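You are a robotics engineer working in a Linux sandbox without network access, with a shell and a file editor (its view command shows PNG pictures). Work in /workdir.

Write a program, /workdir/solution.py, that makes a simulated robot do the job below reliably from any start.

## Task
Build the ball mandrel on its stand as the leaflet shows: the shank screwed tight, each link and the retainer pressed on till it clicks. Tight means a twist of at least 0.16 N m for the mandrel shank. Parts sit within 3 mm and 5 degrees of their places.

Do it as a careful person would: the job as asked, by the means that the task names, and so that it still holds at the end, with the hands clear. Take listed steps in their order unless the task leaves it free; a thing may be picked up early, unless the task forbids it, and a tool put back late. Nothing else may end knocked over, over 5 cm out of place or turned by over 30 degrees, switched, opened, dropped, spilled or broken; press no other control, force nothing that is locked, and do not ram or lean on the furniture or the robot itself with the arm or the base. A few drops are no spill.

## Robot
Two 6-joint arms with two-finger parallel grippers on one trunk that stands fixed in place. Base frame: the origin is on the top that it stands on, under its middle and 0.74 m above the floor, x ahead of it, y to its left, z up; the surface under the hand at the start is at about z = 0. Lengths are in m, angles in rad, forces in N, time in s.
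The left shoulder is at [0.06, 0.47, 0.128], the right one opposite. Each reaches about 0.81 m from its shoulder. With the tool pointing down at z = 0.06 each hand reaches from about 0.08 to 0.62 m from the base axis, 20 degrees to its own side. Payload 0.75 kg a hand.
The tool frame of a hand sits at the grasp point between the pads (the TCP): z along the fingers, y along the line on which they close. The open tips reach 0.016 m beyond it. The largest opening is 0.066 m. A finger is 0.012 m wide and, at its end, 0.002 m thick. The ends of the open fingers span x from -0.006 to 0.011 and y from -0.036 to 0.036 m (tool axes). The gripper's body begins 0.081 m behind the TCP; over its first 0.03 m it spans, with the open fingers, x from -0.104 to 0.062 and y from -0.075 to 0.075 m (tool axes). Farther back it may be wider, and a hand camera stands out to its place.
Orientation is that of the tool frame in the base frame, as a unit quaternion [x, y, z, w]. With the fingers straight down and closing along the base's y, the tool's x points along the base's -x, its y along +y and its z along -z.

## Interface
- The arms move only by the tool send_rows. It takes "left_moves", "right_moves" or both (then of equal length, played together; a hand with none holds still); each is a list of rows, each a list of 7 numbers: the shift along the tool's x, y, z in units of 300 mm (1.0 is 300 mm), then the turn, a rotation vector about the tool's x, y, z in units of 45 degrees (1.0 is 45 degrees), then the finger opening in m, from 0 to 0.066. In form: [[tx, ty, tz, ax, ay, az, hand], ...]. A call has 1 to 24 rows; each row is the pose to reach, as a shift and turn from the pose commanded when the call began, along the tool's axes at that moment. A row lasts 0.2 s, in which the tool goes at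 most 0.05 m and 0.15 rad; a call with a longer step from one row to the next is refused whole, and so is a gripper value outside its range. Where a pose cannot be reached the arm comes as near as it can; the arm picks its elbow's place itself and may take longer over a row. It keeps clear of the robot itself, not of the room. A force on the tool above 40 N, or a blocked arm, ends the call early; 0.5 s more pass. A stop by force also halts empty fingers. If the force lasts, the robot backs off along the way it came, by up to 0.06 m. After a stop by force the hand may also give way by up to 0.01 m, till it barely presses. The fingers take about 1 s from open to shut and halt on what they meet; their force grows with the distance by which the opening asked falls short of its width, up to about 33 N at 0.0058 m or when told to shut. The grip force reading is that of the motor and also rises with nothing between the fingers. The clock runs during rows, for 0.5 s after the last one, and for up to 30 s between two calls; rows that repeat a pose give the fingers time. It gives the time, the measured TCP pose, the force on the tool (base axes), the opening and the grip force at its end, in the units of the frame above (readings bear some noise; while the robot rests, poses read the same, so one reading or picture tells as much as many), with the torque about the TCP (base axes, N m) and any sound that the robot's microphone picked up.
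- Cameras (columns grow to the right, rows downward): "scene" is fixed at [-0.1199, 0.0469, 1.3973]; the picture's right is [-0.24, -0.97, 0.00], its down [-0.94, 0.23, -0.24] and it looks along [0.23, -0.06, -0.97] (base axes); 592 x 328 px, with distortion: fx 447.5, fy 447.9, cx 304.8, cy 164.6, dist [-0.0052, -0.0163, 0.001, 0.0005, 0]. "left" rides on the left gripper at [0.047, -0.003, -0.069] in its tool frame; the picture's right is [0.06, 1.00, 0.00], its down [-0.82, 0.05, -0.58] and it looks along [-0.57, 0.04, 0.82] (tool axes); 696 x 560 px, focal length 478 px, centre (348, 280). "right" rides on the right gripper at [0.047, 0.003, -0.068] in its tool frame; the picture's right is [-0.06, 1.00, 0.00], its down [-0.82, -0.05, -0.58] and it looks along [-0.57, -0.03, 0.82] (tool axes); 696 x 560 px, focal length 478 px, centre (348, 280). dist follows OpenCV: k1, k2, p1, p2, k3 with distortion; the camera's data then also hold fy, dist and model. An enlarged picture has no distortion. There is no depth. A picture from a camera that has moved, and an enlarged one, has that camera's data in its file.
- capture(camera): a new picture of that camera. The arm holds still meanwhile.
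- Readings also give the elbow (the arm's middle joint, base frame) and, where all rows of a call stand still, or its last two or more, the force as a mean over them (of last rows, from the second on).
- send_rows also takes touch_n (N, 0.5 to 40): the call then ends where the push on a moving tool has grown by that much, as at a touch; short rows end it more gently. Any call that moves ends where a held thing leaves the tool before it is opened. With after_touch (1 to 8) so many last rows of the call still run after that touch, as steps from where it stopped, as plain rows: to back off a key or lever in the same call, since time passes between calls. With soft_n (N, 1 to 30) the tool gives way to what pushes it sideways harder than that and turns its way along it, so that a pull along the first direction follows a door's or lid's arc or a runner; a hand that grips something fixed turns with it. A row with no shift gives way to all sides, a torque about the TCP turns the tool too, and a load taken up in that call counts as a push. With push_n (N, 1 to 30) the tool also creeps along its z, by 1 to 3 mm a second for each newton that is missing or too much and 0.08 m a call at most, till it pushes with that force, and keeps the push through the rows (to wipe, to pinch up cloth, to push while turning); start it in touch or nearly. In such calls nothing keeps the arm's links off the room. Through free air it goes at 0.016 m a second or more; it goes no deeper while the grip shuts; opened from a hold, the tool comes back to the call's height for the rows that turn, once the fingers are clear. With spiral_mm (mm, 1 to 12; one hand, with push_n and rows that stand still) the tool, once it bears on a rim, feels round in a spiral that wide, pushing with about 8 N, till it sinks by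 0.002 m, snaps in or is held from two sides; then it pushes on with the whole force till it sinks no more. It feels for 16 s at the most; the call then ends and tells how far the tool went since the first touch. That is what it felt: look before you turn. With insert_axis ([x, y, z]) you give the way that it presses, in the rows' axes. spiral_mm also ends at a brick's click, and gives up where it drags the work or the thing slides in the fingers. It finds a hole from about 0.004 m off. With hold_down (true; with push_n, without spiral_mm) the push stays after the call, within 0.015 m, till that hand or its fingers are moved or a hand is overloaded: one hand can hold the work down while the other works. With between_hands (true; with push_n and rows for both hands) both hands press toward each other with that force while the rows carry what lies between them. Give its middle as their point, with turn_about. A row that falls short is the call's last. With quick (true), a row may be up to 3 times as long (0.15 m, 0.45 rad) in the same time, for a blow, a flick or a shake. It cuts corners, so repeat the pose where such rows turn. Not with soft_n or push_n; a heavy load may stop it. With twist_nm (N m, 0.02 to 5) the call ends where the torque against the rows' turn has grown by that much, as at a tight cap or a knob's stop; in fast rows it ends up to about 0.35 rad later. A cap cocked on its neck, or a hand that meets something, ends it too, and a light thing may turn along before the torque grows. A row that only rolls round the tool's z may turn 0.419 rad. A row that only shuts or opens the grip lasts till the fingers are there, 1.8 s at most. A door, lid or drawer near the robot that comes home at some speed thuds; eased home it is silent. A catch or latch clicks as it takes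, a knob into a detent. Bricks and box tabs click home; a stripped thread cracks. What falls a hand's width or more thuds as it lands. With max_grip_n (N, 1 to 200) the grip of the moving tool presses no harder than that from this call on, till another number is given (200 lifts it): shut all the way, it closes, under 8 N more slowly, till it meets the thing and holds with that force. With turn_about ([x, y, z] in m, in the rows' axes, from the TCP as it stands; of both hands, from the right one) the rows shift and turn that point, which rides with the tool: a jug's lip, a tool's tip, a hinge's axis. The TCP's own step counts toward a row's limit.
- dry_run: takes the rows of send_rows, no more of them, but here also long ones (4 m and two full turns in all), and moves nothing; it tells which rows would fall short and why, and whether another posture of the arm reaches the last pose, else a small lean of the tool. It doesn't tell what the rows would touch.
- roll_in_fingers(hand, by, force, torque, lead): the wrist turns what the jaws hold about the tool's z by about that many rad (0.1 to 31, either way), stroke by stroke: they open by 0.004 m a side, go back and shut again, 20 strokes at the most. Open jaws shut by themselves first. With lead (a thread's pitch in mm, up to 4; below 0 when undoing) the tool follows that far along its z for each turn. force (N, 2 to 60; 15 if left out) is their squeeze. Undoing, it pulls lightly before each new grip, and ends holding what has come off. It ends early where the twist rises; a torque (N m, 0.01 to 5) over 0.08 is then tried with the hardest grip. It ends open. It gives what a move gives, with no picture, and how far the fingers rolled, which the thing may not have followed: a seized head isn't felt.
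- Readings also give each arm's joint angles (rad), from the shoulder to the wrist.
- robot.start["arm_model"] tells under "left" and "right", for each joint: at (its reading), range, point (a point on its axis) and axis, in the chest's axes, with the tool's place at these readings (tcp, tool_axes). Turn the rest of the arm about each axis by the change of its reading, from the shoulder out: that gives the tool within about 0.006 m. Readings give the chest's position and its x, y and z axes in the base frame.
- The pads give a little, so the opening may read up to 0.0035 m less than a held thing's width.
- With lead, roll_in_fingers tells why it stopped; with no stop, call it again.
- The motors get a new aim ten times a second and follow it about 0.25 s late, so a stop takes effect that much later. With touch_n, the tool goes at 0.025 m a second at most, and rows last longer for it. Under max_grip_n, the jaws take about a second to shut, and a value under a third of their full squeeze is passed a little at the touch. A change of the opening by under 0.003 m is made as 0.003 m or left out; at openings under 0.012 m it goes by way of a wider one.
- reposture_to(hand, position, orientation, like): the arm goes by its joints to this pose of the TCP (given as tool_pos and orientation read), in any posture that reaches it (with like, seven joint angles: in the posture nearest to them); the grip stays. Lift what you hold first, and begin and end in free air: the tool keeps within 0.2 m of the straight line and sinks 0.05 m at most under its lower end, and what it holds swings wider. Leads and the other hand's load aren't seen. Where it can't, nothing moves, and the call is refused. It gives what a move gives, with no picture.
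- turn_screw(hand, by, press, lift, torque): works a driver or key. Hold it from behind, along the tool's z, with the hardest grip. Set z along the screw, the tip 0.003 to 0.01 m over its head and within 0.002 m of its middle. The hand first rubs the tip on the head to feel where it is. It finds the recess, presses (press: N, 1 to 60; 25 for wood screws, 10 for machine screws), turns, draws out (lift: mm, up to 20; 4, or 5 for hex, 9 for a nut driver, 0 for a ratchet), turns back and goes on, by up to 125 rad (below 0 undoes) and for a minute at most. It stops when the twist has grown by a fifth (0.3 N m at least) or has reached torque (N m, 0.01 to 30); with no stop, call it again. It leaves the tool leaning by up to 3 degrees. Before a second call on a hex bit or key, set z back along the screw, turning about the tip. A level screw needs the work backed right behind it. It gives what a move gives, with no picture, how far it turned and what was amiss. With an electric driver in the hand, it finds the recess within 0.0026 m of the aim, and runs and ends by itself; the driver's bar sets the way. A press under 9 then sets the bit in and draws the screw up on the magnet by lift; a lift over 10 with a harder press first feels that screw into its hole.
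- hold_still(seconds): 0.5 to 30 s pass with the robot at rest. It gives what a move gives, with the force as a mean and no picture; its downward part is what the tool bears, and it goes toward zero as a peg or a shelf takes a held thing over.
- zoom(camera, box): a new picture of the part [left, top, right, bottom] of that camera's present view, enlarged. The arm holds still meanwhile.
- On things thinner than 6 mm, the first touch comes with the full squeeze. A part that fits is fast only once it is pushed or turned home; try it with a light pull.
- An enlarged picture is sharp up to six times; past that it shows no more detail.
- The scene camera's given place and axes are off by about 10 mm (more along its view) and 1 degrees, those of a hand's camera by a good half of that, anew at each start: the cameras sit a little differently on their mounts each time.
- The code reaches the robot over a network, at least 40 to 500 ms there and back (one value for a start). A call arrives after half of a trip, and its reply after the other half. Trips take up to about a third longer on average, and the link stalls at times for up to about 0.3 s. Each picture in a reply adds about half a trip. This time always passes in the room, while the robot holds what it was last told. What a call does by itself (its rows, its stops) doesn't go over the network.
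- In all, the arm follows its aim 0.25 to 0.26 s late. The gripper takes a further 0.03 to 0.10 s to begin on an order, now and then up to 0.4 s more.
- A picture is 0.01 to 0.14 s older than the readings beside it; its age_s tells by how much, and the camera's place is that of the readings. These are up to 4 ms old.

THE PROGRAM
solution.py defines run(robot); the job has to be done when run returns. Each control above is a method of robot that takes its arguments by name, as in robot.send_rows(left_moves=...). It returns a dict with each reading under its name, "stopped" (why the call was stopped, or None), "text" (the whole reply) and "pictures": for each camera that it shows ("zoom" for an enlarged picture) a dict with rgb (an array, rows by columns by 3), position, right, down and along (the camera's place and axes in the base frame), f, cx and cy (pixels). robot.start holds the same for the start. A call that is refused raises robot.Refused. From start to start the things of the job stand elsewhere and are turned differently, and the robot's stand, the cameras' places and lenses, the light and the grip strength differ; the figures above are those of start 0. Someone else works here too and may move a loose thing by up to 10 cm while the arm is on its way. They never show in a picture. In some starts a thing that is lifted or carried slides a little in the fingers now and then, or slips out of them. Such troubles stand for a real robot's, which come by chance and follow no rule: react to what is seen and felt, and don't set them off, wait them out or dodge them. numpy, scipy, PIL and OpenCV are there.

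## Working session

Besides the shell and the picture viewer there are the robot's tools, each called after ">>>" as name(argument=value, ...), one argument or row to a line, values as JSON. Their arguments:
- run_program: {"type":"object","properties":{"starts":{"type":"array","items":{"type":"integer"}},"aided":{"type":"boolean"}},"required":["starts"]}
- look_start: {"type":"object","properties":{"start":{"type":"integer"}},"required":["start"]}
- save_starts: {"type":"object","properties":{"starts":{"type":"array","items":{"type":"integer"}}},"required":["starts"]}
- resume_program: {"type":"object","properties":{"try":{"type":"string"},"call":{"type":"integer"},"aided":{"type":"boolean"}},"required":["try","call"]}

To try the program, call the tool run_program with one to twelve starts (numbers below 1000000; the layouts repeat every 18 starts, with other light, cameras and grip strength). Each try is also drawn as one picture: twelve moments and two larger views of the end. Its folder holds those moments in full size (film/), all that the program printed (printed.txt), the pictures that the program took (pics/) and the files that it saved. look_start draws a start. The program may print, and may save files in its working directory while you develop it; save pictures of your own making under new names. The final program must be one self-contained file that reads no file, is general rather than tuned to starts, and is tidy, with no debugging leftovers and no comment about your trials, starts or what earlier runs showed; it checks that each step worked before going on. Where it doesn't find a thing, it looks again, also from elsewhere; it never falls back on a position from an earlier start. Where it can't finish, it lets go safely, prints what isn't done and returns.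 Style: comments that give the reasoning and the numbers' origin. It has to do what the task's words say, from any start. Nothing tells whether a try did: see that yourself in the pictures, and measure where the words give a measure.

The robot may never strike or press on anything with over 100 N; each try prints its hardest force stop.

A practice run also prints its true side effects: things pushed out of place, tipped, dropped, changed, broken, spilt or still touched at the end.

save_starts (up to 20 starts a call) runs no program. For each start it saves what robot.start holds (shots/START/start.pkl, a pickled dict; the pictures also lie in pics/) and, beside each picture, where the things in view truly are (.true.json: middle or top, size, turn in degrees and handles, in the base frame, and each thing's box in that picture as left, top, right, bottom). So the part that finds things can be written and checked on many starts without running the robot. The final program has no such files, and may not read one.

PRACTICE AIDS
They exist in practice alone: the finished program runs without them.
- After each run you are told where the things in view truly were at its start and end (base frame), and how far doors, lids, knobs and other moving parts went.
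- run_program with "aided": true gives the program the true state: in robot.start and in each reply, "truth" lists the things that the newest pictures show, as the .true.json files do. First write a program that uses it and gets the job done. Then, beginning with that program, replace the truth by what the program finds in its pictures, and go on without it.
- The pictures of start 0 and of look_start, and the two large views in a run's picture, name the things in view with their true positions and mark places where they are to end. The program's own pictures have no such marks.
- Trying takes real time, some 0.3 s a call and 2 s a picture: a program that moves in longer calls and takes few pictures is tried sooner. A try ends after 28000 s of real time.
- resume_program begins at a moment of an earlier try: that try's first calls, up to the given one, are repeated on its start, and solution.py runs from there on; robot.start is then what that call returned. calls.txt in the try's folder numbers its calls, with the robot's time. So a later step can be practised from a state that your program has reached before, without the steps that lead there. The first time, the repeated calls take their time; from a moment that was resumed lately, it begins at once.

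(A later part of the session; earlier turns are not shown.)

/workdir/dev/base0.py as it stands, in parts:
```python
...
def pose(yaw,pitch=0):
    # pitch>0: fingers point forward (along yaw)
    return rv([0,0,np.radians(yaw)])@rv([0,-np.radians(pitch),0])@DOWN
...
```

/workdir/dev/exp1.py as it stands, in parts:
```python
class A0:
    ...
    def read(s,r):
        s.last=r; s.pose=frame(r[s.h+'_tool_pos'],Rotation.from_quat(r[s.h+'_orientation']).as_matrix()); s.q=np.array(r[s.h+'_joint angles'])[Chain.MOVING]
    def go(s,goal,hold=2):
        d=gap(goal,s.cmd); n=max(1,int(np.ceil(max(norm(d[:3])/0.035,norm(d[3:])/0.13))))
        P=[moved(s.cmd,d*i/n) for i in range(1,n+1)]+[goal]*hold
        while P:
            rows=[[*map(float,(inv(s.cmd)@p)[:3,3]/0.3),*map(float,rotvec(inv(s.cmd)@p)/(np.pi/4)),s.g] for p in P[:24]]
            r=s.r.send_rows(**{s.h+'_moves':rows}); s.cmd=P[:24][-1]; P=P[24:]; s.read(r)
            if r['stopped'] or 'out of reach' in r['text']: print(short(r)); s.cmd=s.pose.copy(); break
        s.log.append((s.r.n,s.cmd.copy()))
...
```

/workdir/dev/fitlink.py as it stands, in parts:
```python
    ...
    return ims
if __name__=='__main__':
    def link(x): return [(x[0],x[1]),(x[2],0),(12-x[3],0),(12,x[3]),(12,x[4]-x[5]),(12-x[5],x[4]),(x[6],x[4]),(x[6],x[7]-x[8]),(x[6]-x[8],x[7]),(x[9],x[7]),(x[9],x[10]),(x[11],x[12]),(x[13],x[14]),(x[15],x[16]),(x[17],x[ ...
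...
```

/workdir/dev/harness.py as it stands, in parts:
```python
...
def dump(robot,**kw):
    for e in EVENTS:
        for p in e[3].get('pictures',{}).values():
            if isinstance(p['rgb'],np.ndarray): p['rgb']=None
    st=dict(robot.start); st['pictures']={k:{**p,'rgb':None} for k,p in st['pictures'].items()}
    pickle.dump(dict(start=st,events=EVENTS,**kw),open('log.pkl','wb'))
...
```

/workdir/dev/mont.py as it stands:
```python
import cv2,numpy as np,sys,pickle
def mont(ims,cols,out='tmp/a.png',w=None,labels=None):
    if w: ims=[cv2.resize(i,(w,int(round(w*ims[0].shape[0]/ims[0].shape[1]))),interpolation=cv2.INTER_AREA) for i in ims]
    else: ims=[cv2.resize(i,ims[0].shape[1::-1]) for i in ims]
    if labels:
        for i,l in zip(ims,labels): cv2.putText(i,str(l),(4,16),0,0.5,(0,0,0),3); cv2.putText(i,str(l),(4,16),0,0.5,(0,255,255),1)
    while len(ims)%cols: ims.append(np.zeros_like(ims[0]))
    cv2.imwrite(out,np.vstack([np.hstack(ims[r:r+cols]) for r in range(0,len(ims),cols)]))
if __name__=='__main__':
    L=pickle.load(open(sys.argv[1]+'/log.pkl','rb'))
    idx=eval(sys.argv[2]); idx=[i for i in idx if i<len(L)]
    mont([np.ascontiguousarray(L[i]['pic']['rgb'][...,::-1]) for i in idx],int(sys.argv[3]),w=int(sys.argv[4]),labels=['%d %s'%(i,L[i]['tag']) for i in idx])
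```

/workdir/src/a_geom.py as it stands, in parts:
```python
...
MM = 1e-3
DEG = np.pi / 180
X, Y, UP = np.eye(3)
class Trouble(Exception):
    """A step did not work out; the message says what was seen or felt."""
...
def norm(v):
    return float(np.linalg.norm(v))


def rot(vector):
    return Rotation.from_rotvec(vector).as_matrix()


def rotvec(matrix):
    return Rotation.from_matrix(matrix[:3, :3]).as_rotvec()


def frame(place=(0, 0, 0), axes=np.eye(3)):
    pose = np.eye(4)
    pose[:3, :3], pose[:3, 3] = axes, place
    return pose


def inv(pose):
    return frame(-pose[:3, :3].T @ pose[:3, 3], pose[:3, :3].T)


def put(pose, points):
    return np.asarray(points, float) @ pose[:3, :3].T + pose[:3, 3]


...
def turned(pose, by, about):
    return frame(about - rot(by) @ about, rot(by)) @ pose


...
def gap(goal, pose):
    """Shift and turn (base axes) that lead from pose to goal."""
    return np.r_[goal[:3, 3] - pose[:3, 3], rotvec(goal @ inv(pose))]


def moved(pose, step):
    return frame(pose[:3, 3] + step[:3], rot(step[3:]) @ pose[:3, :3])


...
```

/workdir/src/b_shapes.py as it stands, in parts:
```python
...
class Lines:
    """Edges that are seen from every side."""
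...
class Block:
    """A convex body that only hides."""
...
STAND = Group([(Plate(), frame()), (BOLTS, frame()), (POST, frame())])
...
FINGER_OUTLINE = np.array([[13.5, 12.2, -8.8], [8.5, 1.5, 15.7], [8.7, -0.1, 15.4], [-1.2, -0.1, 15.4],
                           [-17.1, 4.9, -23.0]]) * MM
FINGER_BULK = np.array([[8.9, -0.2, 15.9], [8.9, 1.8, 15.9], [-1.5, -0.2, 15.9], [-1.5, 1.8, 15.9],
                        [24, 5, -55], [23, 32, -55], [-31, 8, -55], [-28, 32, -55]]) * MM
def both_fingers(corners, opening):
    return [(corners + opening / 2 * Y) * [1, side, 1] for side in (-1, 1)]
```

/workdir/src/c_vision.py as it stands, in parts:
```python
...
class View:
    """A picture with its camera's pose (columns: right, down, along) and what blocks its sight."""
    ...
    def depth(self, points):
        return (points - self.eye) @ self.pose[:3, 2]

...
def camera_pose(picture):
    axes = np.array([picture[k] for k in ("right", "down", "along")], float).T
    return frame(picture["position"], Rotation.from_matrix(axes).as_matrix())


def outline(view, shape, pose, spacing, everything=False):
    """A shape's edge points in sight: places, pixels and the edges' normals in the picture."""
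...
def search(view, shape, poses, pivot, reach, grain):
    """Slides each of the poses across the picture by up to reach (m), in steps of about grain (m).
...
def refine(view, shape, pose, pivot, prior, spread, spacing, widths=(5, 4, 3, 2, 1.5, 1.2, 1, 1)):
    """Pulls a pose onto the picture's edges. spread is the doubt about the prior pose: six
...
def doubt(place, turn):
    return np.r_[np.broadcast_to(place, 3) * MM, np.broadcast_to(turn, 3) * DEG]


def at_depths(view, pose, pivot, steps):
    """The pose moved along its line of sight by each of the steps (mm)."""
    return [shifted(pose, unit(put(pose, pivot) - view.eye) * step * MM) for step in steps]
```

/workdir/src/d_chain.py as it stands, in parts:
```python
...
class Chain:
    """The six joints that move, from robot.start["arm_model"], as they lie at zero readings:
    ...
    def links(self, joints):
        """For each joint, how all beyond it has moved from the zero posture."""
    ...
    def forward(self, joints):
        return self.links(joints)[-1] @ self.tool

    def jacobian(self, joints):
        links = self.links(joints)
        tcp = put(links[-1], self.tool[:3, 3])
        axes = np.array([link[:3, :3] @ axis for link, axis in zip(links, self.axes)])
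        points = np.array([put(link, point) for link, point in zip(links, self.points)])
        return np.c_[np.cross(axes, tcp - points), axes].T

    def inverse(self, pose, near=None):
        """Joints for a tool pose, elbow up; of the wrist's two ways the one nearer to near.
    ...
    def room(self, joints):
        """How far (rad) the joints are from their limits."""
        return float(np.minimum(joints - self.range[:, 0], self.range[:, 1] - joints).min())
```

>>> run_program(
  starts=[0,9,12],
)

```text
start 0: the program ran to its end; ended at 92 s after 60 calls; force stops 0; side effects: none; picture: runs/006_start0/film.png
truly, at the start (base frame, m): mandrel ball middle [0.378, 0.243, 0.009], turned 76.0 degrees; mandrel ball middle [0.248, 0.221, 0.009], turned -169.0 degrees; mandrel ball middle [0.172, 0.333, 0.009], turned -177.0 degrees; mandrel shank middle [0.141, 0.006, 0.019], turned 127.0 degrees; steel mandrel link middle [0.39, -0.117, 0.01], turned -103.0 degrees; black mandrel link middle [0.383, -0.007, 0.01], turned -112.0 degrees; blue ball retainer middle [0.127, -0.337, 0.009], turned -135.0 degrees; leaflet middle [0.633, 0.098, 0.133], turned -95.0 degrees
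truly, at the end (base frame, m): mandrel ball middle [0.378, 0.243, 0.009], turned 76.0 degrees; mandrel ball middle [0.207, 0.3, 0.009], turned -170.0 degrees; mandrel ball middle [0.172, 0.333, 0.009], turned -177.0 degrees; mandrel shank middle [0.141, 0.006, 0.019], turned 127.0 degrees; steel mandrel link middle [0.39, -0.117, 0.01], turned -103.0 degrees; black mandrel link middle [0.383, -0.007, 0.01], turned -112.0 degrees; blue ball retainer middle [0.127, -0.337, 0.009], turned -135.0 degrees; leaflet middle [0.633, 0.098, 0.133], turned -95.0 degrees
 [-0.0002  0.0016  0.0046 -0.0108 -0.0179 -0.0028]
 [-0.0004 -0.0015  0.0044  0.0078 -0.0145  0.0008]

start 9: the program ran to its end; ended at 85 s after 58 calls; force stops 0; side effects: none; picture: runs/006_start9/film.png
truly, at the start (base frame, m): mandrel ball middle [0.05, 0.172, 0.009], turned 120.0 degrees; mandrel ball middle [0.09, 0.286, 0.009], turned -95.0 degrees; mandrel ball middle [0.119, 0.168, 0.009], turned -83.0 degrees; mandrel shank middle [0.139, -0.021, 0.019], turned 120.0 degrees; steel mandrel link middle [0.26, -0.082, 0.01], turned 134.0 degrees; black mandrel link middle [0.26, -0.002, 0.01], turned 46.0 degrees; blue ball retainer middle [0.127, -0.161, 0.009], turned -96.0 degrees; leaflet middle [0.556, -0.057, 0.133], turned -106.0 degrees
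truly, at the end (base frame, m): mandrel ball middle [0.05, 0.172, 0.009], turned 120.0 degrees; mandrel ball middle [0.09, 0.286, 0.009], turned -95.0 degrees; mandrel ball middle [0.119, 0.168, 0.009], turned -83.0 degrees; mandrel shank middle [0.139, -0.021, 0.019], turned 120.0 degrees; steel mandrel link middle [0.26, -0.082, 0.01], turned 134.0 degrees; black mandrel link middle [0.26, -0.002, 0.01], turned 46.0 degrees; blue ball retainer middle [0.127, -0.161, 0.009], turned -96.0 degrees; leaflet middle [0.556, -0.057, 0.133], turned -106.0 degrees
 [-0.0001  0.0016  0.0039 -0.0108 -0.0179  0.0011]
 [-0.0002 -0.0007  0.0037  0.0103 -0.016   0.0047]

start 12: the program ran to its end; ended at 80 s after 58 calls; force stops 0; side effects: none; picture: runs/006_start12/film.png
truly, at the start (base frame, m): mandrel ball middle [0.255, 0.24, 0.009], turned 49.0 degrees; mandrel ball middle [0.376, -0.154, 0.009], turned -152.0 degrees; mandrel ball middle [0.407, 0.252, 0.009], turned -46.0 degrees; mandrel shank middle [0.18, 0.095, 0.019], turned -139.0 degrees; steel mandrel link middle [0.384, 0.104, 0.01], turned -4.0 degrees; black mandrel link middle [0.252, -0.152, 0.01], turned 15.0 degrees; blue ball retainer middle [0.072, -0.266, 0.009], turned 17.0 degrees; leaflet middle [0.625, 0.05, 0.133], turned -87.0 degrees
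truly, at the end (base frame, m): mandrel ball middle [0.255, 0.24, 0.009], turned 49.0 degrees; mandrel ball middle [0.376, -0.154, 0.009], turned -152.0 degrees; mandrel ball middle [0.407, 0.252, 0.009], turned -46.0 degrees; mandrel shank middle [0.18, 0.095, 0.019], turned -139.0 degrees; steel mandrel link middle [0.384, 0.104, 0.01], turned -4.0 degrees; black mandrel link middle [0.252, -0.152, 0.01], turned 15.0 degrees; blue ball retainer middle [0.072, -0.266, 0.009], turned 17.0 degrees
 [-0.0005  0.0009  0.0047 -0.0122 -0.0155  0.003 ]
 [-0.0001 -0.0014  0.0039  0.0108 -0.0179  0.0071]
```

```bash
cd /workdir; cat > dev/lib.py <<'EOF'
import glob, pickle, sys, os, time
for _f in sorted(glob.glob('/workdir/src/*.py')): exec(compile(open(_f).read(),_f,'exec'))
from mont import mont
np.set_printoptions(precision=4, suppress=True, linewidth=200)
def load(run):
    run=glob.glob(f'/workdir/runs/{run}*')[0] if not os.path.isdir(run) else run
    D=pickle.load(open(run+'/log.pkl','rb')); files=sorted(f for f in glob.glob(run+'/pics/*.png') if not os.path.basename(f).startswith('000'))
    for k,p in D['start']['pictures'].items(): p['rgb']=Lazy(f'{run}/pics/000_{k}.png')
    i=0
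    for e in D['events']:
        for p in e[3].get('pictures',{}).values(): p['rgb']=Lazy(files[i]); i+=1
    D['dir']=run
    return D
class Lazy:
    def __init__(s,f): s.f=f
def pic(e):
    p=dict(list(e[3]['pictures'].values())[0]) if isinstance(e,tuple) else dict(e)
    p['rgb']=np.ascontiguousarray(cv2.imread(p['rgb'].f)[...,::-1]); return p
def base(v,scale=1): return cv2.resize((255*(v.rgb[...,::-1]/255.)**0.7).astype('u1'),None,fx=scale,fy=scale,interpolation=cv2.INTER_CUBIC)
def draw(v,shape,pose,im=None,col=(0,255,0),scale=1,sp=None):
    if im is None: im=base(v,scale)
    sp=sp or max(0.5e-3,5*v.depth(pose[:3,3])/v.f/scale)
    for u in (outline(v,shape,pose,sp)[1]+.5)*scale-.5: cv2.circle(im,tuple(np.round(u*16).astype(int)),12,col,-1,cv2.LINE_AA,4)
    return im
def rpose(r,h): return frame(r[h+'_tool_pos'],Rotation.from_quat(r[h+'_orientation']).as_matrix())
def rq(r,h): return np.array(r[h+'_joint angles'])[Chain.MOVING]
EOF
cat > dev/an1.py <<'EOF'
from lib import *
def mount0(h):
    s=1 if h=='left' else -1
    return camera_pose(dict(position=[.0471,-.003*s,-.0683],right=[.0606*s,.9982,0],down=[-.8169,.0494*s,-.5746],along=[-.5736,.035*s,.8184]))
def calib(p,h,w):
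    v=View(p,mount0(h)); sh=Lines(*both_fingers(FINGER_OUTLINE,w)); pv=np.array([.004,0,.015])
    c=search(v,sh,at_depths(v,frame(),pv,range(-20,21,2)),pv,0.014,0.0006)
    f=refine(v,sh,c[0][1],pv,frame(),doubt(8,.4),0.001)
    return inv(f.pose)@mount0(h),f.score
out={};ims=[]
for run in ('006_start0','006_start9','006_start12'):
    D=load(run); last=D['start']; O={'left':[],'right':[]}; M={}
    for e in D['events']:
        if 'clock' in e[3]: last=e[3]
        if e[1]!='capture': continue
        h=e[2]['camera']; p=pic(e); t=time.time()
        m,sc=calib(p,h,last[h+'_gripper_width']); M.setdefault(h,m)
        tool=camera_pose(p)@inv(mount0(h)); v=View(p,tool@M[h]); v.blockers=[(Block(c),tool) for c in both_fingers(FINGER_BULK,.066)]
        pv=np.array([0,0,.02]); g=frame([*D['S'],0])
        c=search(v,STAND,[q for y in (-6,0,6) for q in at_depths(v,turned(g,y*DEG*UP,g[:3,3]),pv,(-12,0,12))],pv,0.04,0.002)
        f=max((refine(v,STAND,k[1],pv,k[1],doubt(20,8),0.002,(8,6,5,4,3,2,1.5,1.2,1,1)) for k in c[:2]),key=lambda f:f.score)
        if run.endswith('t9'): print(h,(m[:3,3]*1e3).round(1),round(sc,2),'stand',round(c[0][0],2),round(f.score,2),f.pose[:3,3],rotvec(f.pose)/DEG,round(time.time()-t,1))
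        O[h].append((rq(last,h),tool,inv(v.pose)@f.pose,f.score,M[h],last[h+'_ft_force']))
        if f.score<.4: ims.append(draw(v,STAND,f.pose))
    out[run]=(D['start']['arm_model'],O)
pickle.dump(out,open('tmp/cal.pkl','wb')); print(len(ims))
if ims: mont(ims[:8],4,w=480)
EOF
python3 dev/an1.py
```

```text
left [ 53.   -2.3 -79.4] 0.99 stand 0.36 0.89 [0.2405 0.0696 0.0037] [-1.1314 -1.9327  0.3991] 0.1
left [ 53.   -2.2 -79.4] 0.99 stand 0.28 0.84 [0.2354 0.0717 0.0074] [-1.5348 -1.2604  0.0579] 0.1
left [ 53.1  -2.2 -79.3] 0.99 stand 0.29 0.84 [0.2296 0.0683 0.0055] [-1.5071 -0.728  -0.6914] 0.1
left [ 53.   -2.3 -79.3] 0.98 stand 0.33 0.84 [0.2397 0.0762 0.0012] [-0.4663 -1.8414  0.9264] 0.1
left [ 53.   -2.3 -79.4] 0.99 stand 0.35 0.91 [0.2394 0.0701 0.0026] [-1.2367 -2.2037  0.3151] 0.1
left [ 53.   -2.3 -79.4] 0.99 stand 0.39 0.92 [0.2402 0.0694 0.0014] [-1.0631 -2.0302  0.3865] 0.1
left [ 53.   -2.3 -79.4] 0.99 stand 0.33 0.88 [0.239  0.0704 0.0034] [-1.0312 -1.8472  0.3037] 0.1
left [ 53.   -2.2 -79.4] 0.98 stand 0.27 0.88 [0.239  0.07   0.0043] [-0.8883 -1.4944  0.3999] 0.1
left [ 53.   -2.2 -79.4] 0.98 stand 0.32 0.87 [0.2379 0.0705 0.0028] [-0.9289 -1.2208  0.4247] 0.1
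left [ 53.   -2.3 -79.3] 0.99 stand 0.37 0.82 [0.2399 0.07   0.0007] [-0.9705 -2.1382  0.303 ] 0.1
left [ 53.   -2.2 -79.4] 0.98 stand 0.39 0.84 [0.245  0.0676 0.0043] [-1.229  -2.1654  0.3329] 0.1
left [ 53.   -2.2 -79.3] 0.96 stand 0.31 0.82 [0.2365 0.0732 0.0116] [-1.6005 -1.1236 -0.0921] 0.1
left [ 52.9  -2.2 -79.4] 0.99 stand 0.31 0.84 [0.2353 0.0716 0.0074] [-1.5291 -1.2554  0.0282] 0.1
left [ 53.   -2.3 -79.4] 0.99 stand 0.36 0.89 [0.2404 0.0699 0.004 ] [-1.0566 -1.8846  0.3697] 0.1
right [ 43.7   1.3 -56.5] 1.0 stand 0.35 0.85 [ 0.2388  0.0702 -0.0004] [-1.4227  1.443  -0.3015] 0.1
right [ 43.7   1.3 -56.5] 0.97 stand 0.26 0.8 [ 0.2444  0.0697 -0.0033] [-1.2865  1.1617 -0.9171] 0.1
right [ 43.7   1.2 -56.5] 0.98 stand 0.25 0.79 [0.2397 0.0746 0.0023] [-0.1038  1.3455 -0.2907] 0.1
right [ 43.7   1.2 -56.5] 0.99 stand 0.26 0.77 [ 0.2477  0.0662 -0.0027] [-1.8119  0.224  -1.5839] 0.1
right [ 43.7   1.2 -56.5] 0.99 stand 0.29 0.88 [ 0.2401  0.0695 -0.0001] [-1.7131  1.7285 -0.214 ] 0.1
right [ 43.7   1.3 -56.5] 0.99 stand 0.3 0.89 [ 0.2397  0.0688 -0.0005] [-1.9208  1.7631 -0.0957] 0.1
right [ 43.7   1.3 -56.5] 1.0 stand 0.3 0.83 [0.2399 0.0707 0.0004] [-1.4082  1.5328 -0.2963] 0.1
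right [ 43.7   1.3 -56.6] 0.98 stand 0.39 0.9 [0.2379 0.0713 0.0018] [-1.0102  1.415  -0.0081] 0.1
right [ 43.7   1.2 -56.6] 0.97 stand 0.39 0.94 [0.2377 0.0711 0.0034] [-0.9616  1.5988  0.2953] 0.1
right [ 43.7   1.3 -56.5] 0.99 stand 0.35 0.89 [ 0.2367  0.0696 -0.003 ] [-1.2774  1.1283 -0.2913] 0.1
right [ 43.7   1.4 -56.4] 0.92 stand 0.27 0.82 [ 0.2472  0.0677 -0.0074] [-1.3845  0.9376 -1.2172] 0.1
right [ 43.7   1.3 -56.5] 0.96 stand 0.3 0.8 [ 0.2446  0.0695 -0.0033] [-1.2568  1.2024 -0.9324] 0.1
right [ 43.7   1.3 -56.5] 1.0 stand 0.35 0.85 [ 0.2388  0.0699 -0.0005] [-1.4054  1.4404 -0.2807] 0.1
0
```

```bash
cd /workdir; cat > dev/an2.py <<'EOF'
from lib import *
out=pickle.load(open('tmp/cal.pkl','rb'))
def grav(ch,q):
    # unit-ish gravity torques of a rough mass model
    Ls=ch.links(q); m=[(1,.8,(ch.points[1]+ch.points[2])/2+[0,0,.05]),(2,.33,ch.points[2]+[0,0,.1]),(3,.41,ch.points[4]-[0,0,.05]),(4,.12,ch.points[4]+[0,0,.04]),(5,.5,ch.points[4]+[-.012,0,.11])]
    t=np.zeros(6)
    for j in range(6):
        a=Ls[j][:3,:3]@ch.axes[j]; p=put(Ls[j],ch.points[j])
        t[j]=sum(a@np.cross(put(Ls[k],c)-p,[0,0,-9.81*w]) for k,w,c in m if k>=j)
    return t
if __name__=='__main__':
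  for run,(am,O) in out.items():
    for h in O:
        ch=Chain(am[h],frame([0,0,.128])); obs=O[h]
        qs=[ch.inverse(o[1],o[0]) for o in obs]; G=[grav(ch,q) for q in qs]
        for mode in ('off','off+sag','+tool'):
            def res(x,raw=False):
                S=frame([x[0],x[1],0],rot(x[2]*UP)); r=[]
                for o,q,g in zip(obs,qs,G):
                    T=ch.forward(q+x[3:9]+(0 if mode=='off' else x[9:15]*g))
                    if mode=='+tool': T=T@frame(x[15:18],rot(x[18:21]))
                    r.append(gap(T@o[4]@o[2],S))
                r=np.array(r)
                if raw: return r
                return np.r_[(r/doubt(.5,.15)).ravel(),x[3:9]/.1,x[9:15]/.05,x[15:18]/.005,x[18:]/.02]
            x=least_squares(res,np.r_[.28,.03,np.zeros(19)]).x; r=res(x,True)
            print(run[-3:],h,mode,'rms',(r.std(0)/doubt(1,1)).round(2),'S',x[:2],(x[2]/DEG).round(1),'off',(x[3:9]/DEG).round(1),'sag',(x[9:15]/DEG).round(2) if mode!='off' else '',(x[15:]/doubt(1,1)).round(1) if mode=='+tool' else '')
EOF
python3 dev/an2.py; cat > dev/an3.py <<'EOF'
from an2 import *
for run in ('006_start0','006_start9'):
  D=load(run); E={e[0]:e for e in D['events']}
  for h in ('left','right'):
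    ch=Chain(D['start']['arm_model'][h],frame([0,0,.128])); R=[]; pq=None
    for n,c in D['cmds'][h]:
        r=E[n][3]; q=rq(r,h); qc=ch.inverse(c,q); tau=ch.jacobian(q).T@np.r_[r[h+'_ft_force'],r[h+'_ft_torque']]
        if pq is not None: R.append((qc-q,tau,np.sign(q-pq),grav(ch,q)))
        if run.endswith('0') and h=='left': print(((qc-q)*1e3).round(0),tau.round(2),None if pq is None else np.sign(q-pq))
        pq=q
    e,t,s,g=map(np.array,zip(*R))
    for j in range(6):
        A=np.c_[s[:,j],g[:,j]]; c=np.linalg.lstsq(A,e[:,j],rcond=None)[0]; B=np.c_[t[:,j],g[:,j]]; d=np.linalg.lstsq(B,e[:,j],rcond=None)[0]
        print(run[-2:],h,j,'dead,sag mrad',(c*1e3).round(1),'res',round((e[:,j]-A@c).std()*1e3,1),'| per tau,sag',(d*1e3).round(1),'res',round((e[:,j]-B@d).std()*1e3,1))
EOF
python3 dev/an3.py
```

```text
rt0 left off rms [0.46 1.   0.52 0.25 0.18 0.09] S [0.3059 0.0362] 1.5 off [-0.   0.6 -0.3 -4.  -1.9 -2.4] sag  
rt0 left off+sag rms [0.63 0.77 0.44 0.24 0.17 0.08] S [0.3068 0.0343] 1.4 off [-0.   1.5 -1.  -4.  -1.8 -2.5] sag [-0.   -0.1   0.07  0.39 -0.54 -0.06] 
rt0 left +tool rms [0.18 0.47 0.34 0.11 0.13 0.08] S [0.3057 0.0365] 1.2 off [ 0.   0.2 -0.1 -4.2 -1.8 -2.5] sag [-0.   -0.   -0.01  1.39  0.23  0.04] [ 0.3  0.3  2.7  0.3 -0.   0.1]
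rt0 right off rms [0.5  0.81 0.62 0.21 0.15 0.08] S [0.3025 0.0242] -0.9 off [-0.   0.8 -0.6 -2.2 -1.4  0.1] sag  
rt0 right off+sag rms [0.61 0.6  0.31 0.19 0.14 0.08] S [0.3032 0.0257] -0.9 off [-0.   1.7 -1.7 -2.2 -1.3  0.1] sag [-0.   -0.09  0.22  0.41 -0.09  0.03] 
rt0 right +tool rms [0.22 0.33 0.28 0.08 0.12 0.07] S [0.3022 0.024 ] -0.8 off [ 0.   0.6 -0.8 -2.3 -1.3  0. ] sag [ 0.   -0.03  0.1   0.99  0.36  0.07] [ 0.3  0.3  2.4 -0.3 -0.   0. ]
rt9 left off rms [0.7  1.18 0.54 0.27 0.2  0.12] S [0.2306 0.0764] -0.2 off [ 0.   0.3  0.   1.1  1.6 -0.9] sag  
rt9 left off+sag rms [0.79 1.01 0.52 0.25 0.2  0.13] S [0.2313 0.0749] -0.2 off [ 0.   1.  -0.4  1.1  1.7 -1. ] sag [-0.   -0.09  0.04  0.65 -0.62  0.13] 
rt9 left +tool rms [0.38 0.47 0.4  0.13 0.15 0.1 ] S [0.2309 0.0759] -0.5 off [-0.   0.2  0.1  0.9  1.8 -1. ] sag [ 0.   -0.02 -0.09  0.7  -0.03  0.11] [0.5 0.2 2.1 0.5 0.1 0. ]
rt9 right off rms [0.56 0.76 0.55 0.21 0.21 0.11] S [0.249  0.0775] -0.7 off [-0.   0.5 -0.4 -1.2 -1.6  0.6] sag  
rt9 right off+sag rms [0.65 0.67 0.4  0.2  0.21 0.11] S [0.2494 0.0789] -0.7 off [-0.   1.1 -1.2 -1.2 -1.6  0.6] sag [ 0.   -0.07  0.13 -0.03  0.01  0.22] 
rt9 right +tool rms [0.18 0.41 0.33 0.11 0.17 0.09] S [0.2485 0.077 ] -0.5 off [ 0.   0.2 -1.  -1.3 -1.6  0.4] sag [-0.   -0.01  0.22  0.73  0.63  0.15] [ 0.5 -0.1  2.1 -0.4 -0.1  0. ]
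t12 left off rms [0.67 0.63 0.5  0.27 0.21 0.07] S [0.2952 0.0315] 0.2 off [ 0.   0.5  0.2 -1.7 -1.3  0.8] sag  
t12 left off+sag rms [0.64 0.51 0.39 0.24 0.2  0.09] S [0.2963 0.0293] 0.2 off [ 0.   1.4 -0.5 -1.7 -1.1  0.7] sag [ 0.   -0.09  0.03  0.78 -0.27  0.09] 
t12 left +tool rms [0.55 0.37 0.35 0.15 0.19 0.09] S [0.2955 0.031 ] 0.1 off [ 0.   0.4  0.3 -1.8 -1.2  0.6] sag [ 0.   -0.02 -0.1   0.81  0.13  0.1 ] [ 0.3  0.3  2.   0.2  0.1 -0. ]
t12 right off rms [0.42 0.61 0.46 0.22 0.21 0.09] S [0.28   0.0286] 0.3 off [ 0.   0.2  0.2  0.9  1.5 -1.2] sag  
t12 right off+sag rms [0.49 0.55 0.23 0.21 0.21 0.09] S [0.2806 0.03  ] 0.3 off [ 0.   0.8 -0.1  0.9  1.6 -1.2] sag [ 0.   -0.07 -0.   -0.15 -0.17  0.1 ] 
t12 right +tool rms [0.2  0.32 0.21 0.11 0.15 0.09] S [0.2799 0.0283] 0.5 off [-0.   0.2  0.   0.8  1.6 -1.3] sag [-0.   -0.03  0.06  0.26  0.15  0.07] [ 0.6 -0.2  1.3 -0.3 -0.1 -0.1]
[ -4. -19.   1.  -0.  -4.  -6.] [ 0.11  0.17 -2.13  0.12 -1.29 -0.  ] None
[  1.   2. -18.  -3.  -5.  -0.] [ 0.4   0.64  2.91  0.14  1.9  -0.03] [ 1.  1. -1.  1. -1. -1.]
[ -1. -17.  -0.   3. -11.  -9.] [-0.39  0.83 -2.08 -0.01 -1.09  0.06] [ 1. -1.  1. -1. -1.  1.]
[ -1.  -2. -16.  -3.   3.   2.] [-0.72 -0.32  1.71  0.18  0.99  0.01] [ 1.  1. -1. -1.  1.  1.]
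[  2.  -2. -17.   3.   5.   5.] [ 0.65  0.13  1.97 -0.3   1.   -0.07] [-1.  0.  1.  1. -1. -1.]
[ -1.  -3. -14.   2.   3.  -0.] [ 0.24  0.57  2.95  0.08  1.8  -0.01] [ 1.  1. -1. -1.  1.  1.]
[ -6.  -5. -17.   3.   6. -10.] [0.47 0.36 2.25 0.27 1.46 0.02] [-1.  1. -1. -1.  1. -1.]
[  1. -32.  -4.  -0.   3.   7.] [-0.04  0.5  -2.55 -0.08 -2.01 -0.06] [ 1. -1.  1.  1. -1.  1.]
[  6. -18. -13.  -3.   5.   7.] [0.31 1.09 1.87 0.12 0.74 0.03] [ 1. -1. -1.  1.  1.  1.]
[  0.  -4. -21.  -0.   7.   5.] [-0.3   1.1   3.19 -0.1   2.2  -0.02] [ 1.  1. -1. -1.  1.  1.]
[ -4.  -8. -11.  -0.  -1.  -3.] [0.4  0.96 2.95 0.26 1.83 0.03] [-1.  1. -1.  0.  1. -1.]
[  3. -25.   5.  -2.  -7.   3.] [-0.13 -0.07 -2.63 -0.01 -1.62  0.04] [-1. -1.  1.  1. -1. -1.]
[ 12.  -8.  -5. -61. -10.  72.] [ 0.34  0.52 -1.41  0.   -0.58 -0.04] [-1. -1.  1.  1. -1. -1.]
[ -1. -10.  -7.  -2.   3.  -0.] [0.15 0.3  2.23 0.04 0.97 0.02] [ 1.  1. -1. -1.  1.  1.]
[  1.  -7. -11.  -0.   0.  -0.] [-0.21  0.79  2.97 -0.1   1.59  0.04] [-1.  1. -1. -1.  1.  0.]
[ -0. -20.   3.  -0.  -6.   2.] [ 0.11  0.28 -1.64  0.19 -1.48  0.05] [-1. -1.  1.  0.  1.  1.]
t0 left 0 dead,sag mrad [-0.2  0. ] res 4.0 | per tau,sag [1.6 0. ] res 4.0
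t0 left 1 dead,sag mrad [ 9.4 -2.3] res 5.2 | per tau,sag [-0.8 -1.8] res 10.1
t0 left 2 dead,sag mrad [ 5.5 -2.9] res 5.7 | per tau,sag [-3.  -2.3] res 4.1
t0 left 3 dead,sag mrad [ -6.3 -33.5] res 14.1 | per tau,sag [ -1.2 -10.3] res 15.3
t0 left 4 dead,sag mrad [  2.6 -12.6] res 4.5 | per tau,sag [  1.8 -14.3] res 4.4
t0 left 5 dead,sag mrad [    -7.5 -13181.1] res 17.1 | per tau,sag [ -186.1 -7608.7] res 16.6
t0 right 0 dead,sag mrad [0.8 0. ] res 3.9 | per tau,sag [-5.2  0. ] res 3.4
t0 right 1 dead,sag mrad [10.8 -2.7] res 6.6 | per tau,sag [ 3.9 -2.3] res 11.0
t0 right 2 dead,sag mrad [ 7.6 -2.9] res 10.1 | per tau,sag [-3.6 -2.6] res 7.5
t0 right 3 dead,sag mrad [ -4.1 -43.6] res 10.9 | per tau,sag [ -1.4 -30.4] res 11.9
t0 right 4 dead,sag mrad [  1.9 -17.2] res 8.2 | per tau,sag [  3.2 -20.1] res 6.5
t0 right 5 dead,sag mrad [   -2.4 -6013.8] res 13.3 | per tau,sag [  -50.5 -4707.1] res 13.4
t9 left 0 dead,sag mrad [1.3 0. ] res 4.0 | per tau,sag [-6.4  0. ] res 3.9
t9 left 1 dead,sag mrad [ 9.8 -2.8] res 3.2 | per tau,sag [ 6.6 -2.8] res 9.3
t9 left 2 dead,sag mrad [ 6.7 -2.9] res 4.7 | per tau,sag [-3.3 -2.3] res 2.9
t9 left 3 dead,sag mrad [ -2.9 -38. ] res 6.1 | per tau,sag [-9.9 -9.9] res 6.3
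t9 left 4 dead,sag mrad [ 3.5 -8. ] res 2.7 | per tau,sag [ 2.3 -9.6] res 3.1
t9 left 5 dead,sag mrad [  -1.  -398.7] res 6.9 | per tau,sag [  99.4 1780. ] res 5.1
t9 right 0 dead,sag mrad [0.9 0. ] res 1.9 | per tau,sag [-3.3  0. ] res 1.7
t9 right 1 dead,sag mrad [ 9.1 -2.5] res 7.6 | per tau,sag [ 6.6 -2.5] res 10.6
t9 right 2 dead,sag mrad [ 3.8 -2.6] res 9.3 | per tau,sag [-2.8 -2.4] res 7.1
t9 right 3 dead,sag mrad [ -2.5 -18.1] res 2.9 | per tau,sag [  8.9 -20.3] res 3.5
t9 right 4 dead,sag mrad [  1.4 -13.3] res 7.3 | per tau,sag [  2.  -14.5] res 6.5
t9 right 5 dead,sag mrad [    0.8 -1628.3] res 5.3 | per tau,sag [  -18.9 -2462.9] res 5.3
```

```bash
cd /workdir; cat > src/e_arm.py <<'EOF'
# ---------------------------------------------------------------- one arm with its camera

OPEN = 0.066
ROW_SHIFT, ROW_TURN, ROWS = 0.3, np.pi / 4, 24
# The hand's bulk as balls (x, y, z, radius in mm, tool axes): rail, camera, the housing
# opposite it, motor and wrist; and one finger (y from half the opening).
HAND_BALLS = np.array([[0, y, -88, 24] for y in (-58, -29, 0, 29, 58)]
                      + [[53, 0, -79, 14], [-88, -13, -112, 22], [-88, 13, -112, 22], [-58, 0, -125, 22],
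                         [-5, 0, -122, 35], [0, 0, -160, 35], [0, 0, -200, 42]]) * MM
FINGER_BALLS = np.array([[3.5, 0, 10, 5], [2.5, 3, -1, 8], [1, 7, -16, 13], [-1, 13, -35, 20],
                         [-3, 17, -56, 26]]) * MM


class Arm:
    """Poses are true ones: the readings corrected by the joints' zero errors. Only aim, the
    pose last commanded, is kept in the robot's own terms."""

    def __init__(self, robot, name):
        self.robot, self.name = robot, name
        self.side = 1 if name == "left" else -1
        start = robot.start
        self.chain = Chain(start["arm_model"][name], frame(start["chest position"]))
        self.errors = np.zeros(6)
        self.take_readings(start)
        self.aim = self.reading
        self.grip = min(self.opening, OPEN)
        self.stated_mount = inv(self.reading) @ camera_pose(start["pictures"][name])
        self.mount = self.stated_mount
        self.load = None

    def take_readings(self, reply):
        self.reading = frame(reply[self.name + "_tool_pos"],
                             Rotation.from_quat(reply[self.name + "_orientation"]).as_matrix())
        self.read_joints = np.array(reply[self.name + "_joint angles"])[Chain.MOVING]
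        self.opening = reply[self.name + "_gripper_width"]
        self.force = np.array(reply[self.name + "_ft_force"])

    def corrected(self, reading, read_joints, errors):
        return self.chain.forward(read_joints + errors) @ inv(self.chain.forward(read_joints)) @ reading

    @property
    def pose(self):
        return self.corrected(self.reading, self.read_joints, self.errors)

    @property
    def joints(self):
        return self.read_joints + self.errors

    def as_read(self, joints):
        return self.chain.forward(joints - self.errors)

    def solve(self, pose, margin=0.1):
        """Joints for a pose, if the arm works well there: off its limits, not quite stretched,
        and with the wrist bent, since a straight wrist has to whirl for small corrections."""
        joints = self.chain.inverse(pose)
        if joints is None or self.chain.room(joints - self.errors) < margin:
            return None
        return joints if joints[4] > 0.2 + margin and joints[2] > self.chain.lean + 0.2 + margin else None

    def balls(self, joints, opening, load=None):
        """The arm's bulk as balls (x, y, z, radius); the ten of the fingers come first."""
        links = self.chain.links(joints)
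        tool = links[-1] @ self.chain.tool
        local = np.vstack([(FINGER_BALLS + [0, opening / 2, 0, 0]) * [1, side, 1, 1] for side in (-1, 1)]
                          + [HAND_BALLS] + ([] if load is None else [load]))
        elbow, wrist = put(links[1], self.chain.points[2]), put(links[2], self.chain.wrist)
        limbs = np.vstack([np.linspace(elbow, wrist, 7)[:-1], np.linspace(elbow, self.chain.shoulder, 6)[1:-2]])
        return np.vstack([np.c_[put(tool, local[:, :3]), local[:, 3]], np.c_[limbs, np.full(len(limbs), 0.04)]])

    def rows(self, aims):
        steps = [inv(self.aim) @ aim for aim in aims]
        return {self.name + "_moves": [[*map(float, step[:3, 3] / ROW_SHIFT), *map(float, rotvec(step) / ROW_TURN),
                                        float(self.grip)] for step in steps]}

    def send(self, aims, **options):
        """Runs through the aims; gives the last reply. After a stop or a shortfall the robot's aim
        is about where the tool stands, and the rest is left out."""
        for first in range(0, len(aims), ROWS):
            batch = aims[first:first + ROWS]
            reply = self.robot.send_rows(**self.rows(batch), **options)
            self.take_readings(reply)
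            self.cut_short = bool(reply["stopped"]) or "out of reach" in reply["text"]
            if self.cut_short or {"push_n", "soft_n"} & set(options):
                self.aim = self.reading
                break
            self.aim = batch[-1]
        return reply

    def step(self, by, pace=0.03, rest=1, **options):
        """Moves the aim by a shift and turn (base axes), in a straight line."""
        count = int(max(norm(by[:3]) / pace, norm(by[3:]) / 0.12)) + 1
        aims = [moved(self.aim, by * (k + 1) / count) for k in range(count)]
        return self.send(aims + aims[-1:] * rest, **options)

    def miss(self, goal):
        """The step of the aim that would bring the tool from where it is to the goal."""
        joints = self.chain.inverse(goal, self.joints)
        if joints is None:
            raise Trouble("the %s arm is too short for a move" % self.name)
        return gap(self.as_read(joints), self.reading)

    def settle(self, goal, within=(1, 1, 1.5), tries=8, pace=0.02):
        """Creeps up on a pose till it is within so many mm (x, y, z). Friction holds the joints
        some millimetres off their aim, so the aim has to be led on until they follow."""
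        for attempt in range(tries + 1):
            miss = self.miss(goal)
            if np.all(abs(miss[:3]) < np.array(within) * MM) and norm(miss[3:]) < 1.2 * DEG:
                return True
            if attempt < tries:
                self.step(miss, pace)
                if self.cut_short:
                    break
        return False

    def travel(self, path):
        """Follows straight lines in the joints through the postures of a path."""
        aims, last = [], self.joints
        for joints in path:
            fine = [self.as_read(last + t * (joints - last)) for t in np.linspace(0, 1, 61)[1:]]
            for pose, following in zip(fine, fine[1:] + [None]):
                ahead = np.ones(6) if following is None else gap(following, aims[-1] if aims else self.aim)
                if norm(ahead[:3]) > 0.04 or norm(ahead[3:]) > 0.135:
                    aims.append(pose)
            last = joints
        self.send(aims + aims[-1:])
        return not self.cut_short

    def allows(self, path):
        """Whether the robot would follow a path: it keeps its own distance from its body."""
        stops = [self.joints] + list(path)
        count = ROWS // len(path)
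        aims = [self.as_read(a + (b - a) * (k + 1) / count) for a, b in zip(stops, stops[1:]) for k in range(count)]
        try:
            return "fall short" not in self.robot.dry_run(**self.rows(aims))["text"]
        except self.robot.Refused:
            return True

    def fingers(self, opening, **options):
        self.grip = min(opening, OPEN)
        return self.send([self.aim] * 2, **options)

    def look(self, at=None, zoom=1):
        """A picture from the hand's camera, enlarged round the point at if asked."""
        if zoom == 1:
            picture = self.robot.capture(camera=self.name)["pictures"][self.name]
        else:
            plain = self.robot.start["pictures"][self.name]
            size = np.array(plain["rgb"].shape[1::-1])
            local = put(inv(self.pose @ self.mount), at)
            middle = np.array([plain["cx"], plain["cy"]]) + plain["f"] * local[:2] / local[2]
            corner = np.clip(middle - size / zoom / 2, 0, size - size / zoom)
            box = [int(v) for v in (*corner, *(corner + size / zoom))]
            picture = self.robot.zoom(camera=self.name, box=box)["pictures"]["zoom"]
        view = View(picture, self.pose @ self.mount)
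        view.blockers = [(Block(corners), self.pose) for corners in both_fingers(FINGER_BULK, self.opening)]
        return view

    def find_mount(self, picture):
        """Where the camera sits on the hand, from the open fingers' outline in its picture."""
        view = View(picture, self.stated_mount)
        shape, tips = Lines(*both_fingers(FINGER_OUTLINE, self.opening)), np.array([4, 0, 15]) * MM
        found = search(view, shape, at_depths(view, frame(), tips, range(-24, 25, 2)), tips, 15 * MM, 0.6 * MM)
        fit = max((refine(view, shape, pose, tips, frame(), doubt(8, 0.4), MM) for _, pose in found[:3]),
                  key=lambda fit: fit.score)
        if fit.score > 0.8:
            self.mount = inv(fit.pose) @ self.stated_mount
        return fit.score > 0.8


EOF
cat > dev/an4.py <<'EOF'
from an2 import *
out=pickle.load(open('tmp/cal.pkl','rb'))
for run,(am,O) in out.items():
    chs={h:Chain(am[h],frame([0,0,.128])) for h in O}
    qs={h:[chs[h].inverse(o[1],o[0]) for o in O[h]] for h in O}; G={h:[grav(chs[h],q) for q in qs[h]] for h in O}
    for mode in (0,1,2):
        def res(x,raw=False):
            S=frame([x[0],x[1],0],rot(x[2]*UP)); r=[]
            for k,h in enumerate(O):
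                for o,q,g in zip(O[h],qs[h],G[h]):
                    T=chs[h].forward(q+x[3+6*k:9+6*k]+(x[19:25]*g if mode==2 else 0))@frame(x[15:18]); C=o[2].copy(); C[:3,3]*=1+x[18]*(mode>0)
                    r.append(gap(T@o[4]@C,S))
            r=np.array(r)
            if raw: return r
            return np.r_[(r/doubt(.5,.15)).ravel(),x[3:15]/.1,x[15:18]/.01,x[18]/.02,x[19:]/.05]
        x=least_squares(res,np.r_[.28,.03,np.zeros(23)]).x; r=res(x,True)
        print(run[-3:],mode,'rms',(r.std(0)/doubt(1,1)).round(2),'S',x[:2],(x[2]/DEG).round(1),'off',(x[3:15]/DEG).round(1),'tool',(x[15:18]*1e3).round(1),'scale',x[18].round(4),(x[19:]/DEG).round(2))
EOF
python3 dev/an4.py
```

```text
rt0 0 rms [0.59 0.68 0.44 0.23 0.16 0.08] S [0.2929 0.0285] -0.1 off [ 1.8  0.4 -0.4 -4.  -1.7 -2.3  1.1  0.5 -0.5 -2.2 -1.3  0.3] tool [0.5 0.1 2.1] scale 0.0 [0. 0. 0. 0. 0. 0.]
rt0 1 rms [0.55 0.7  0.45 0.23 0.16 0.08] S [0.2928 0.0285] -0.1 off [ 1.8  0.4 -0.4 -4.  -1.8 -2.3  1.1  0.5 -0.5 -2.2 -1.3  0.3] tool [0.1 0.1 2.8] scale -0.0037 [0. 0. 0. 0. 0. 0.]
rt0 2 rms [0.44 0.63 0.27 0.19 0.17 0.08] S [0.2945 0.0286] -0.1 off [ 1.6  0.8 -0.5 -4.  -1.7 -2.5  0.9  0.9 -0.6 -2.2 -1.3  0.1] tool [-0.7  0.1  3.5] scale -0.0065 [-0.   -0.05 -0.    1.03  0.06  0.13]
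rt9 0 rms [0.66 0.67 0.4  0.26 0.21 0.12] S [0.2365 0.0802] 0.7 off [-0.9 -0.1  0.2  1.1  1.7 -1.   1.3  0.1 -0.1 -1.2 -1.6  0.5] tool [ 0.9 -0.1  1.8] scale 0.0 [0. 0. 0. 0. 0. 0.]
rt9 1 rms [0.61 0.74 0.27 0.25 0.21 0.12] S [0.2362 0.0803] 0.7 off [-0.9 -0.1  0.2  1.1  1.6 -1.   1.3  0.1 -0.1 -1.2 -1.6  0.5] tool [ 0.  -0.1  3.1] scale -0.0079 [0. 0. 0. 0. 0. 0.]
rt9 2 rms [0.62 0.7  0.27 0.24 0.22 0.12] S [0.2363 0.0803] 0.7 off [-0.9 -0.1  0.3  1.1  1.7 -1.   1.3  0.1 -0.  -1.2 -1.6  0.5] tool [-0.3 -0.1  3.5] scale -0.0088 [-0.   -0.01 -0.04  0.68 -0.04  0.28]
t12 0 rms [0.58 0.48 0.44 0.25 0.21 0.09] S [0.2866 0.026 ] -0.8 off [ 1.2  0.5 -0.1 -1.7 -1.1  0.9 -0.7  0.1  0.1  0.9  1.6 -0.9] tool [0.7 0.2 1.2] scale 0.0 [0. 0. 0. 0. 0. 0.]
t12 1 rms [0.58 0.48 0.44 0.25 0.21 0.09] S [0.2866 0.0261] -0.8 off [ 1.2  0.5 -0.1 -1.7 -1.1  0.9 -0.7  0.1  0.1  0.9  1.6 -0.9] tool [0.6 0.2 1.3] scale -0.0006 [0. 0. 0. 0. 0. 0.]
t12 2 rms [0.51 0.47 0.22 0.22 0.22 0.09] S [0.2883 0.026 ] -0.8 off [ 1.   0.9 -0.1 -1.7 -1.1  0.8 -0.9  0.5  0.2  0.9  1.6 -1.1] tool [0.1 0.2 1.7] scale -0.0022 [-0.   -0.05 -0.08  0.42  0.04  0.2 ]
```

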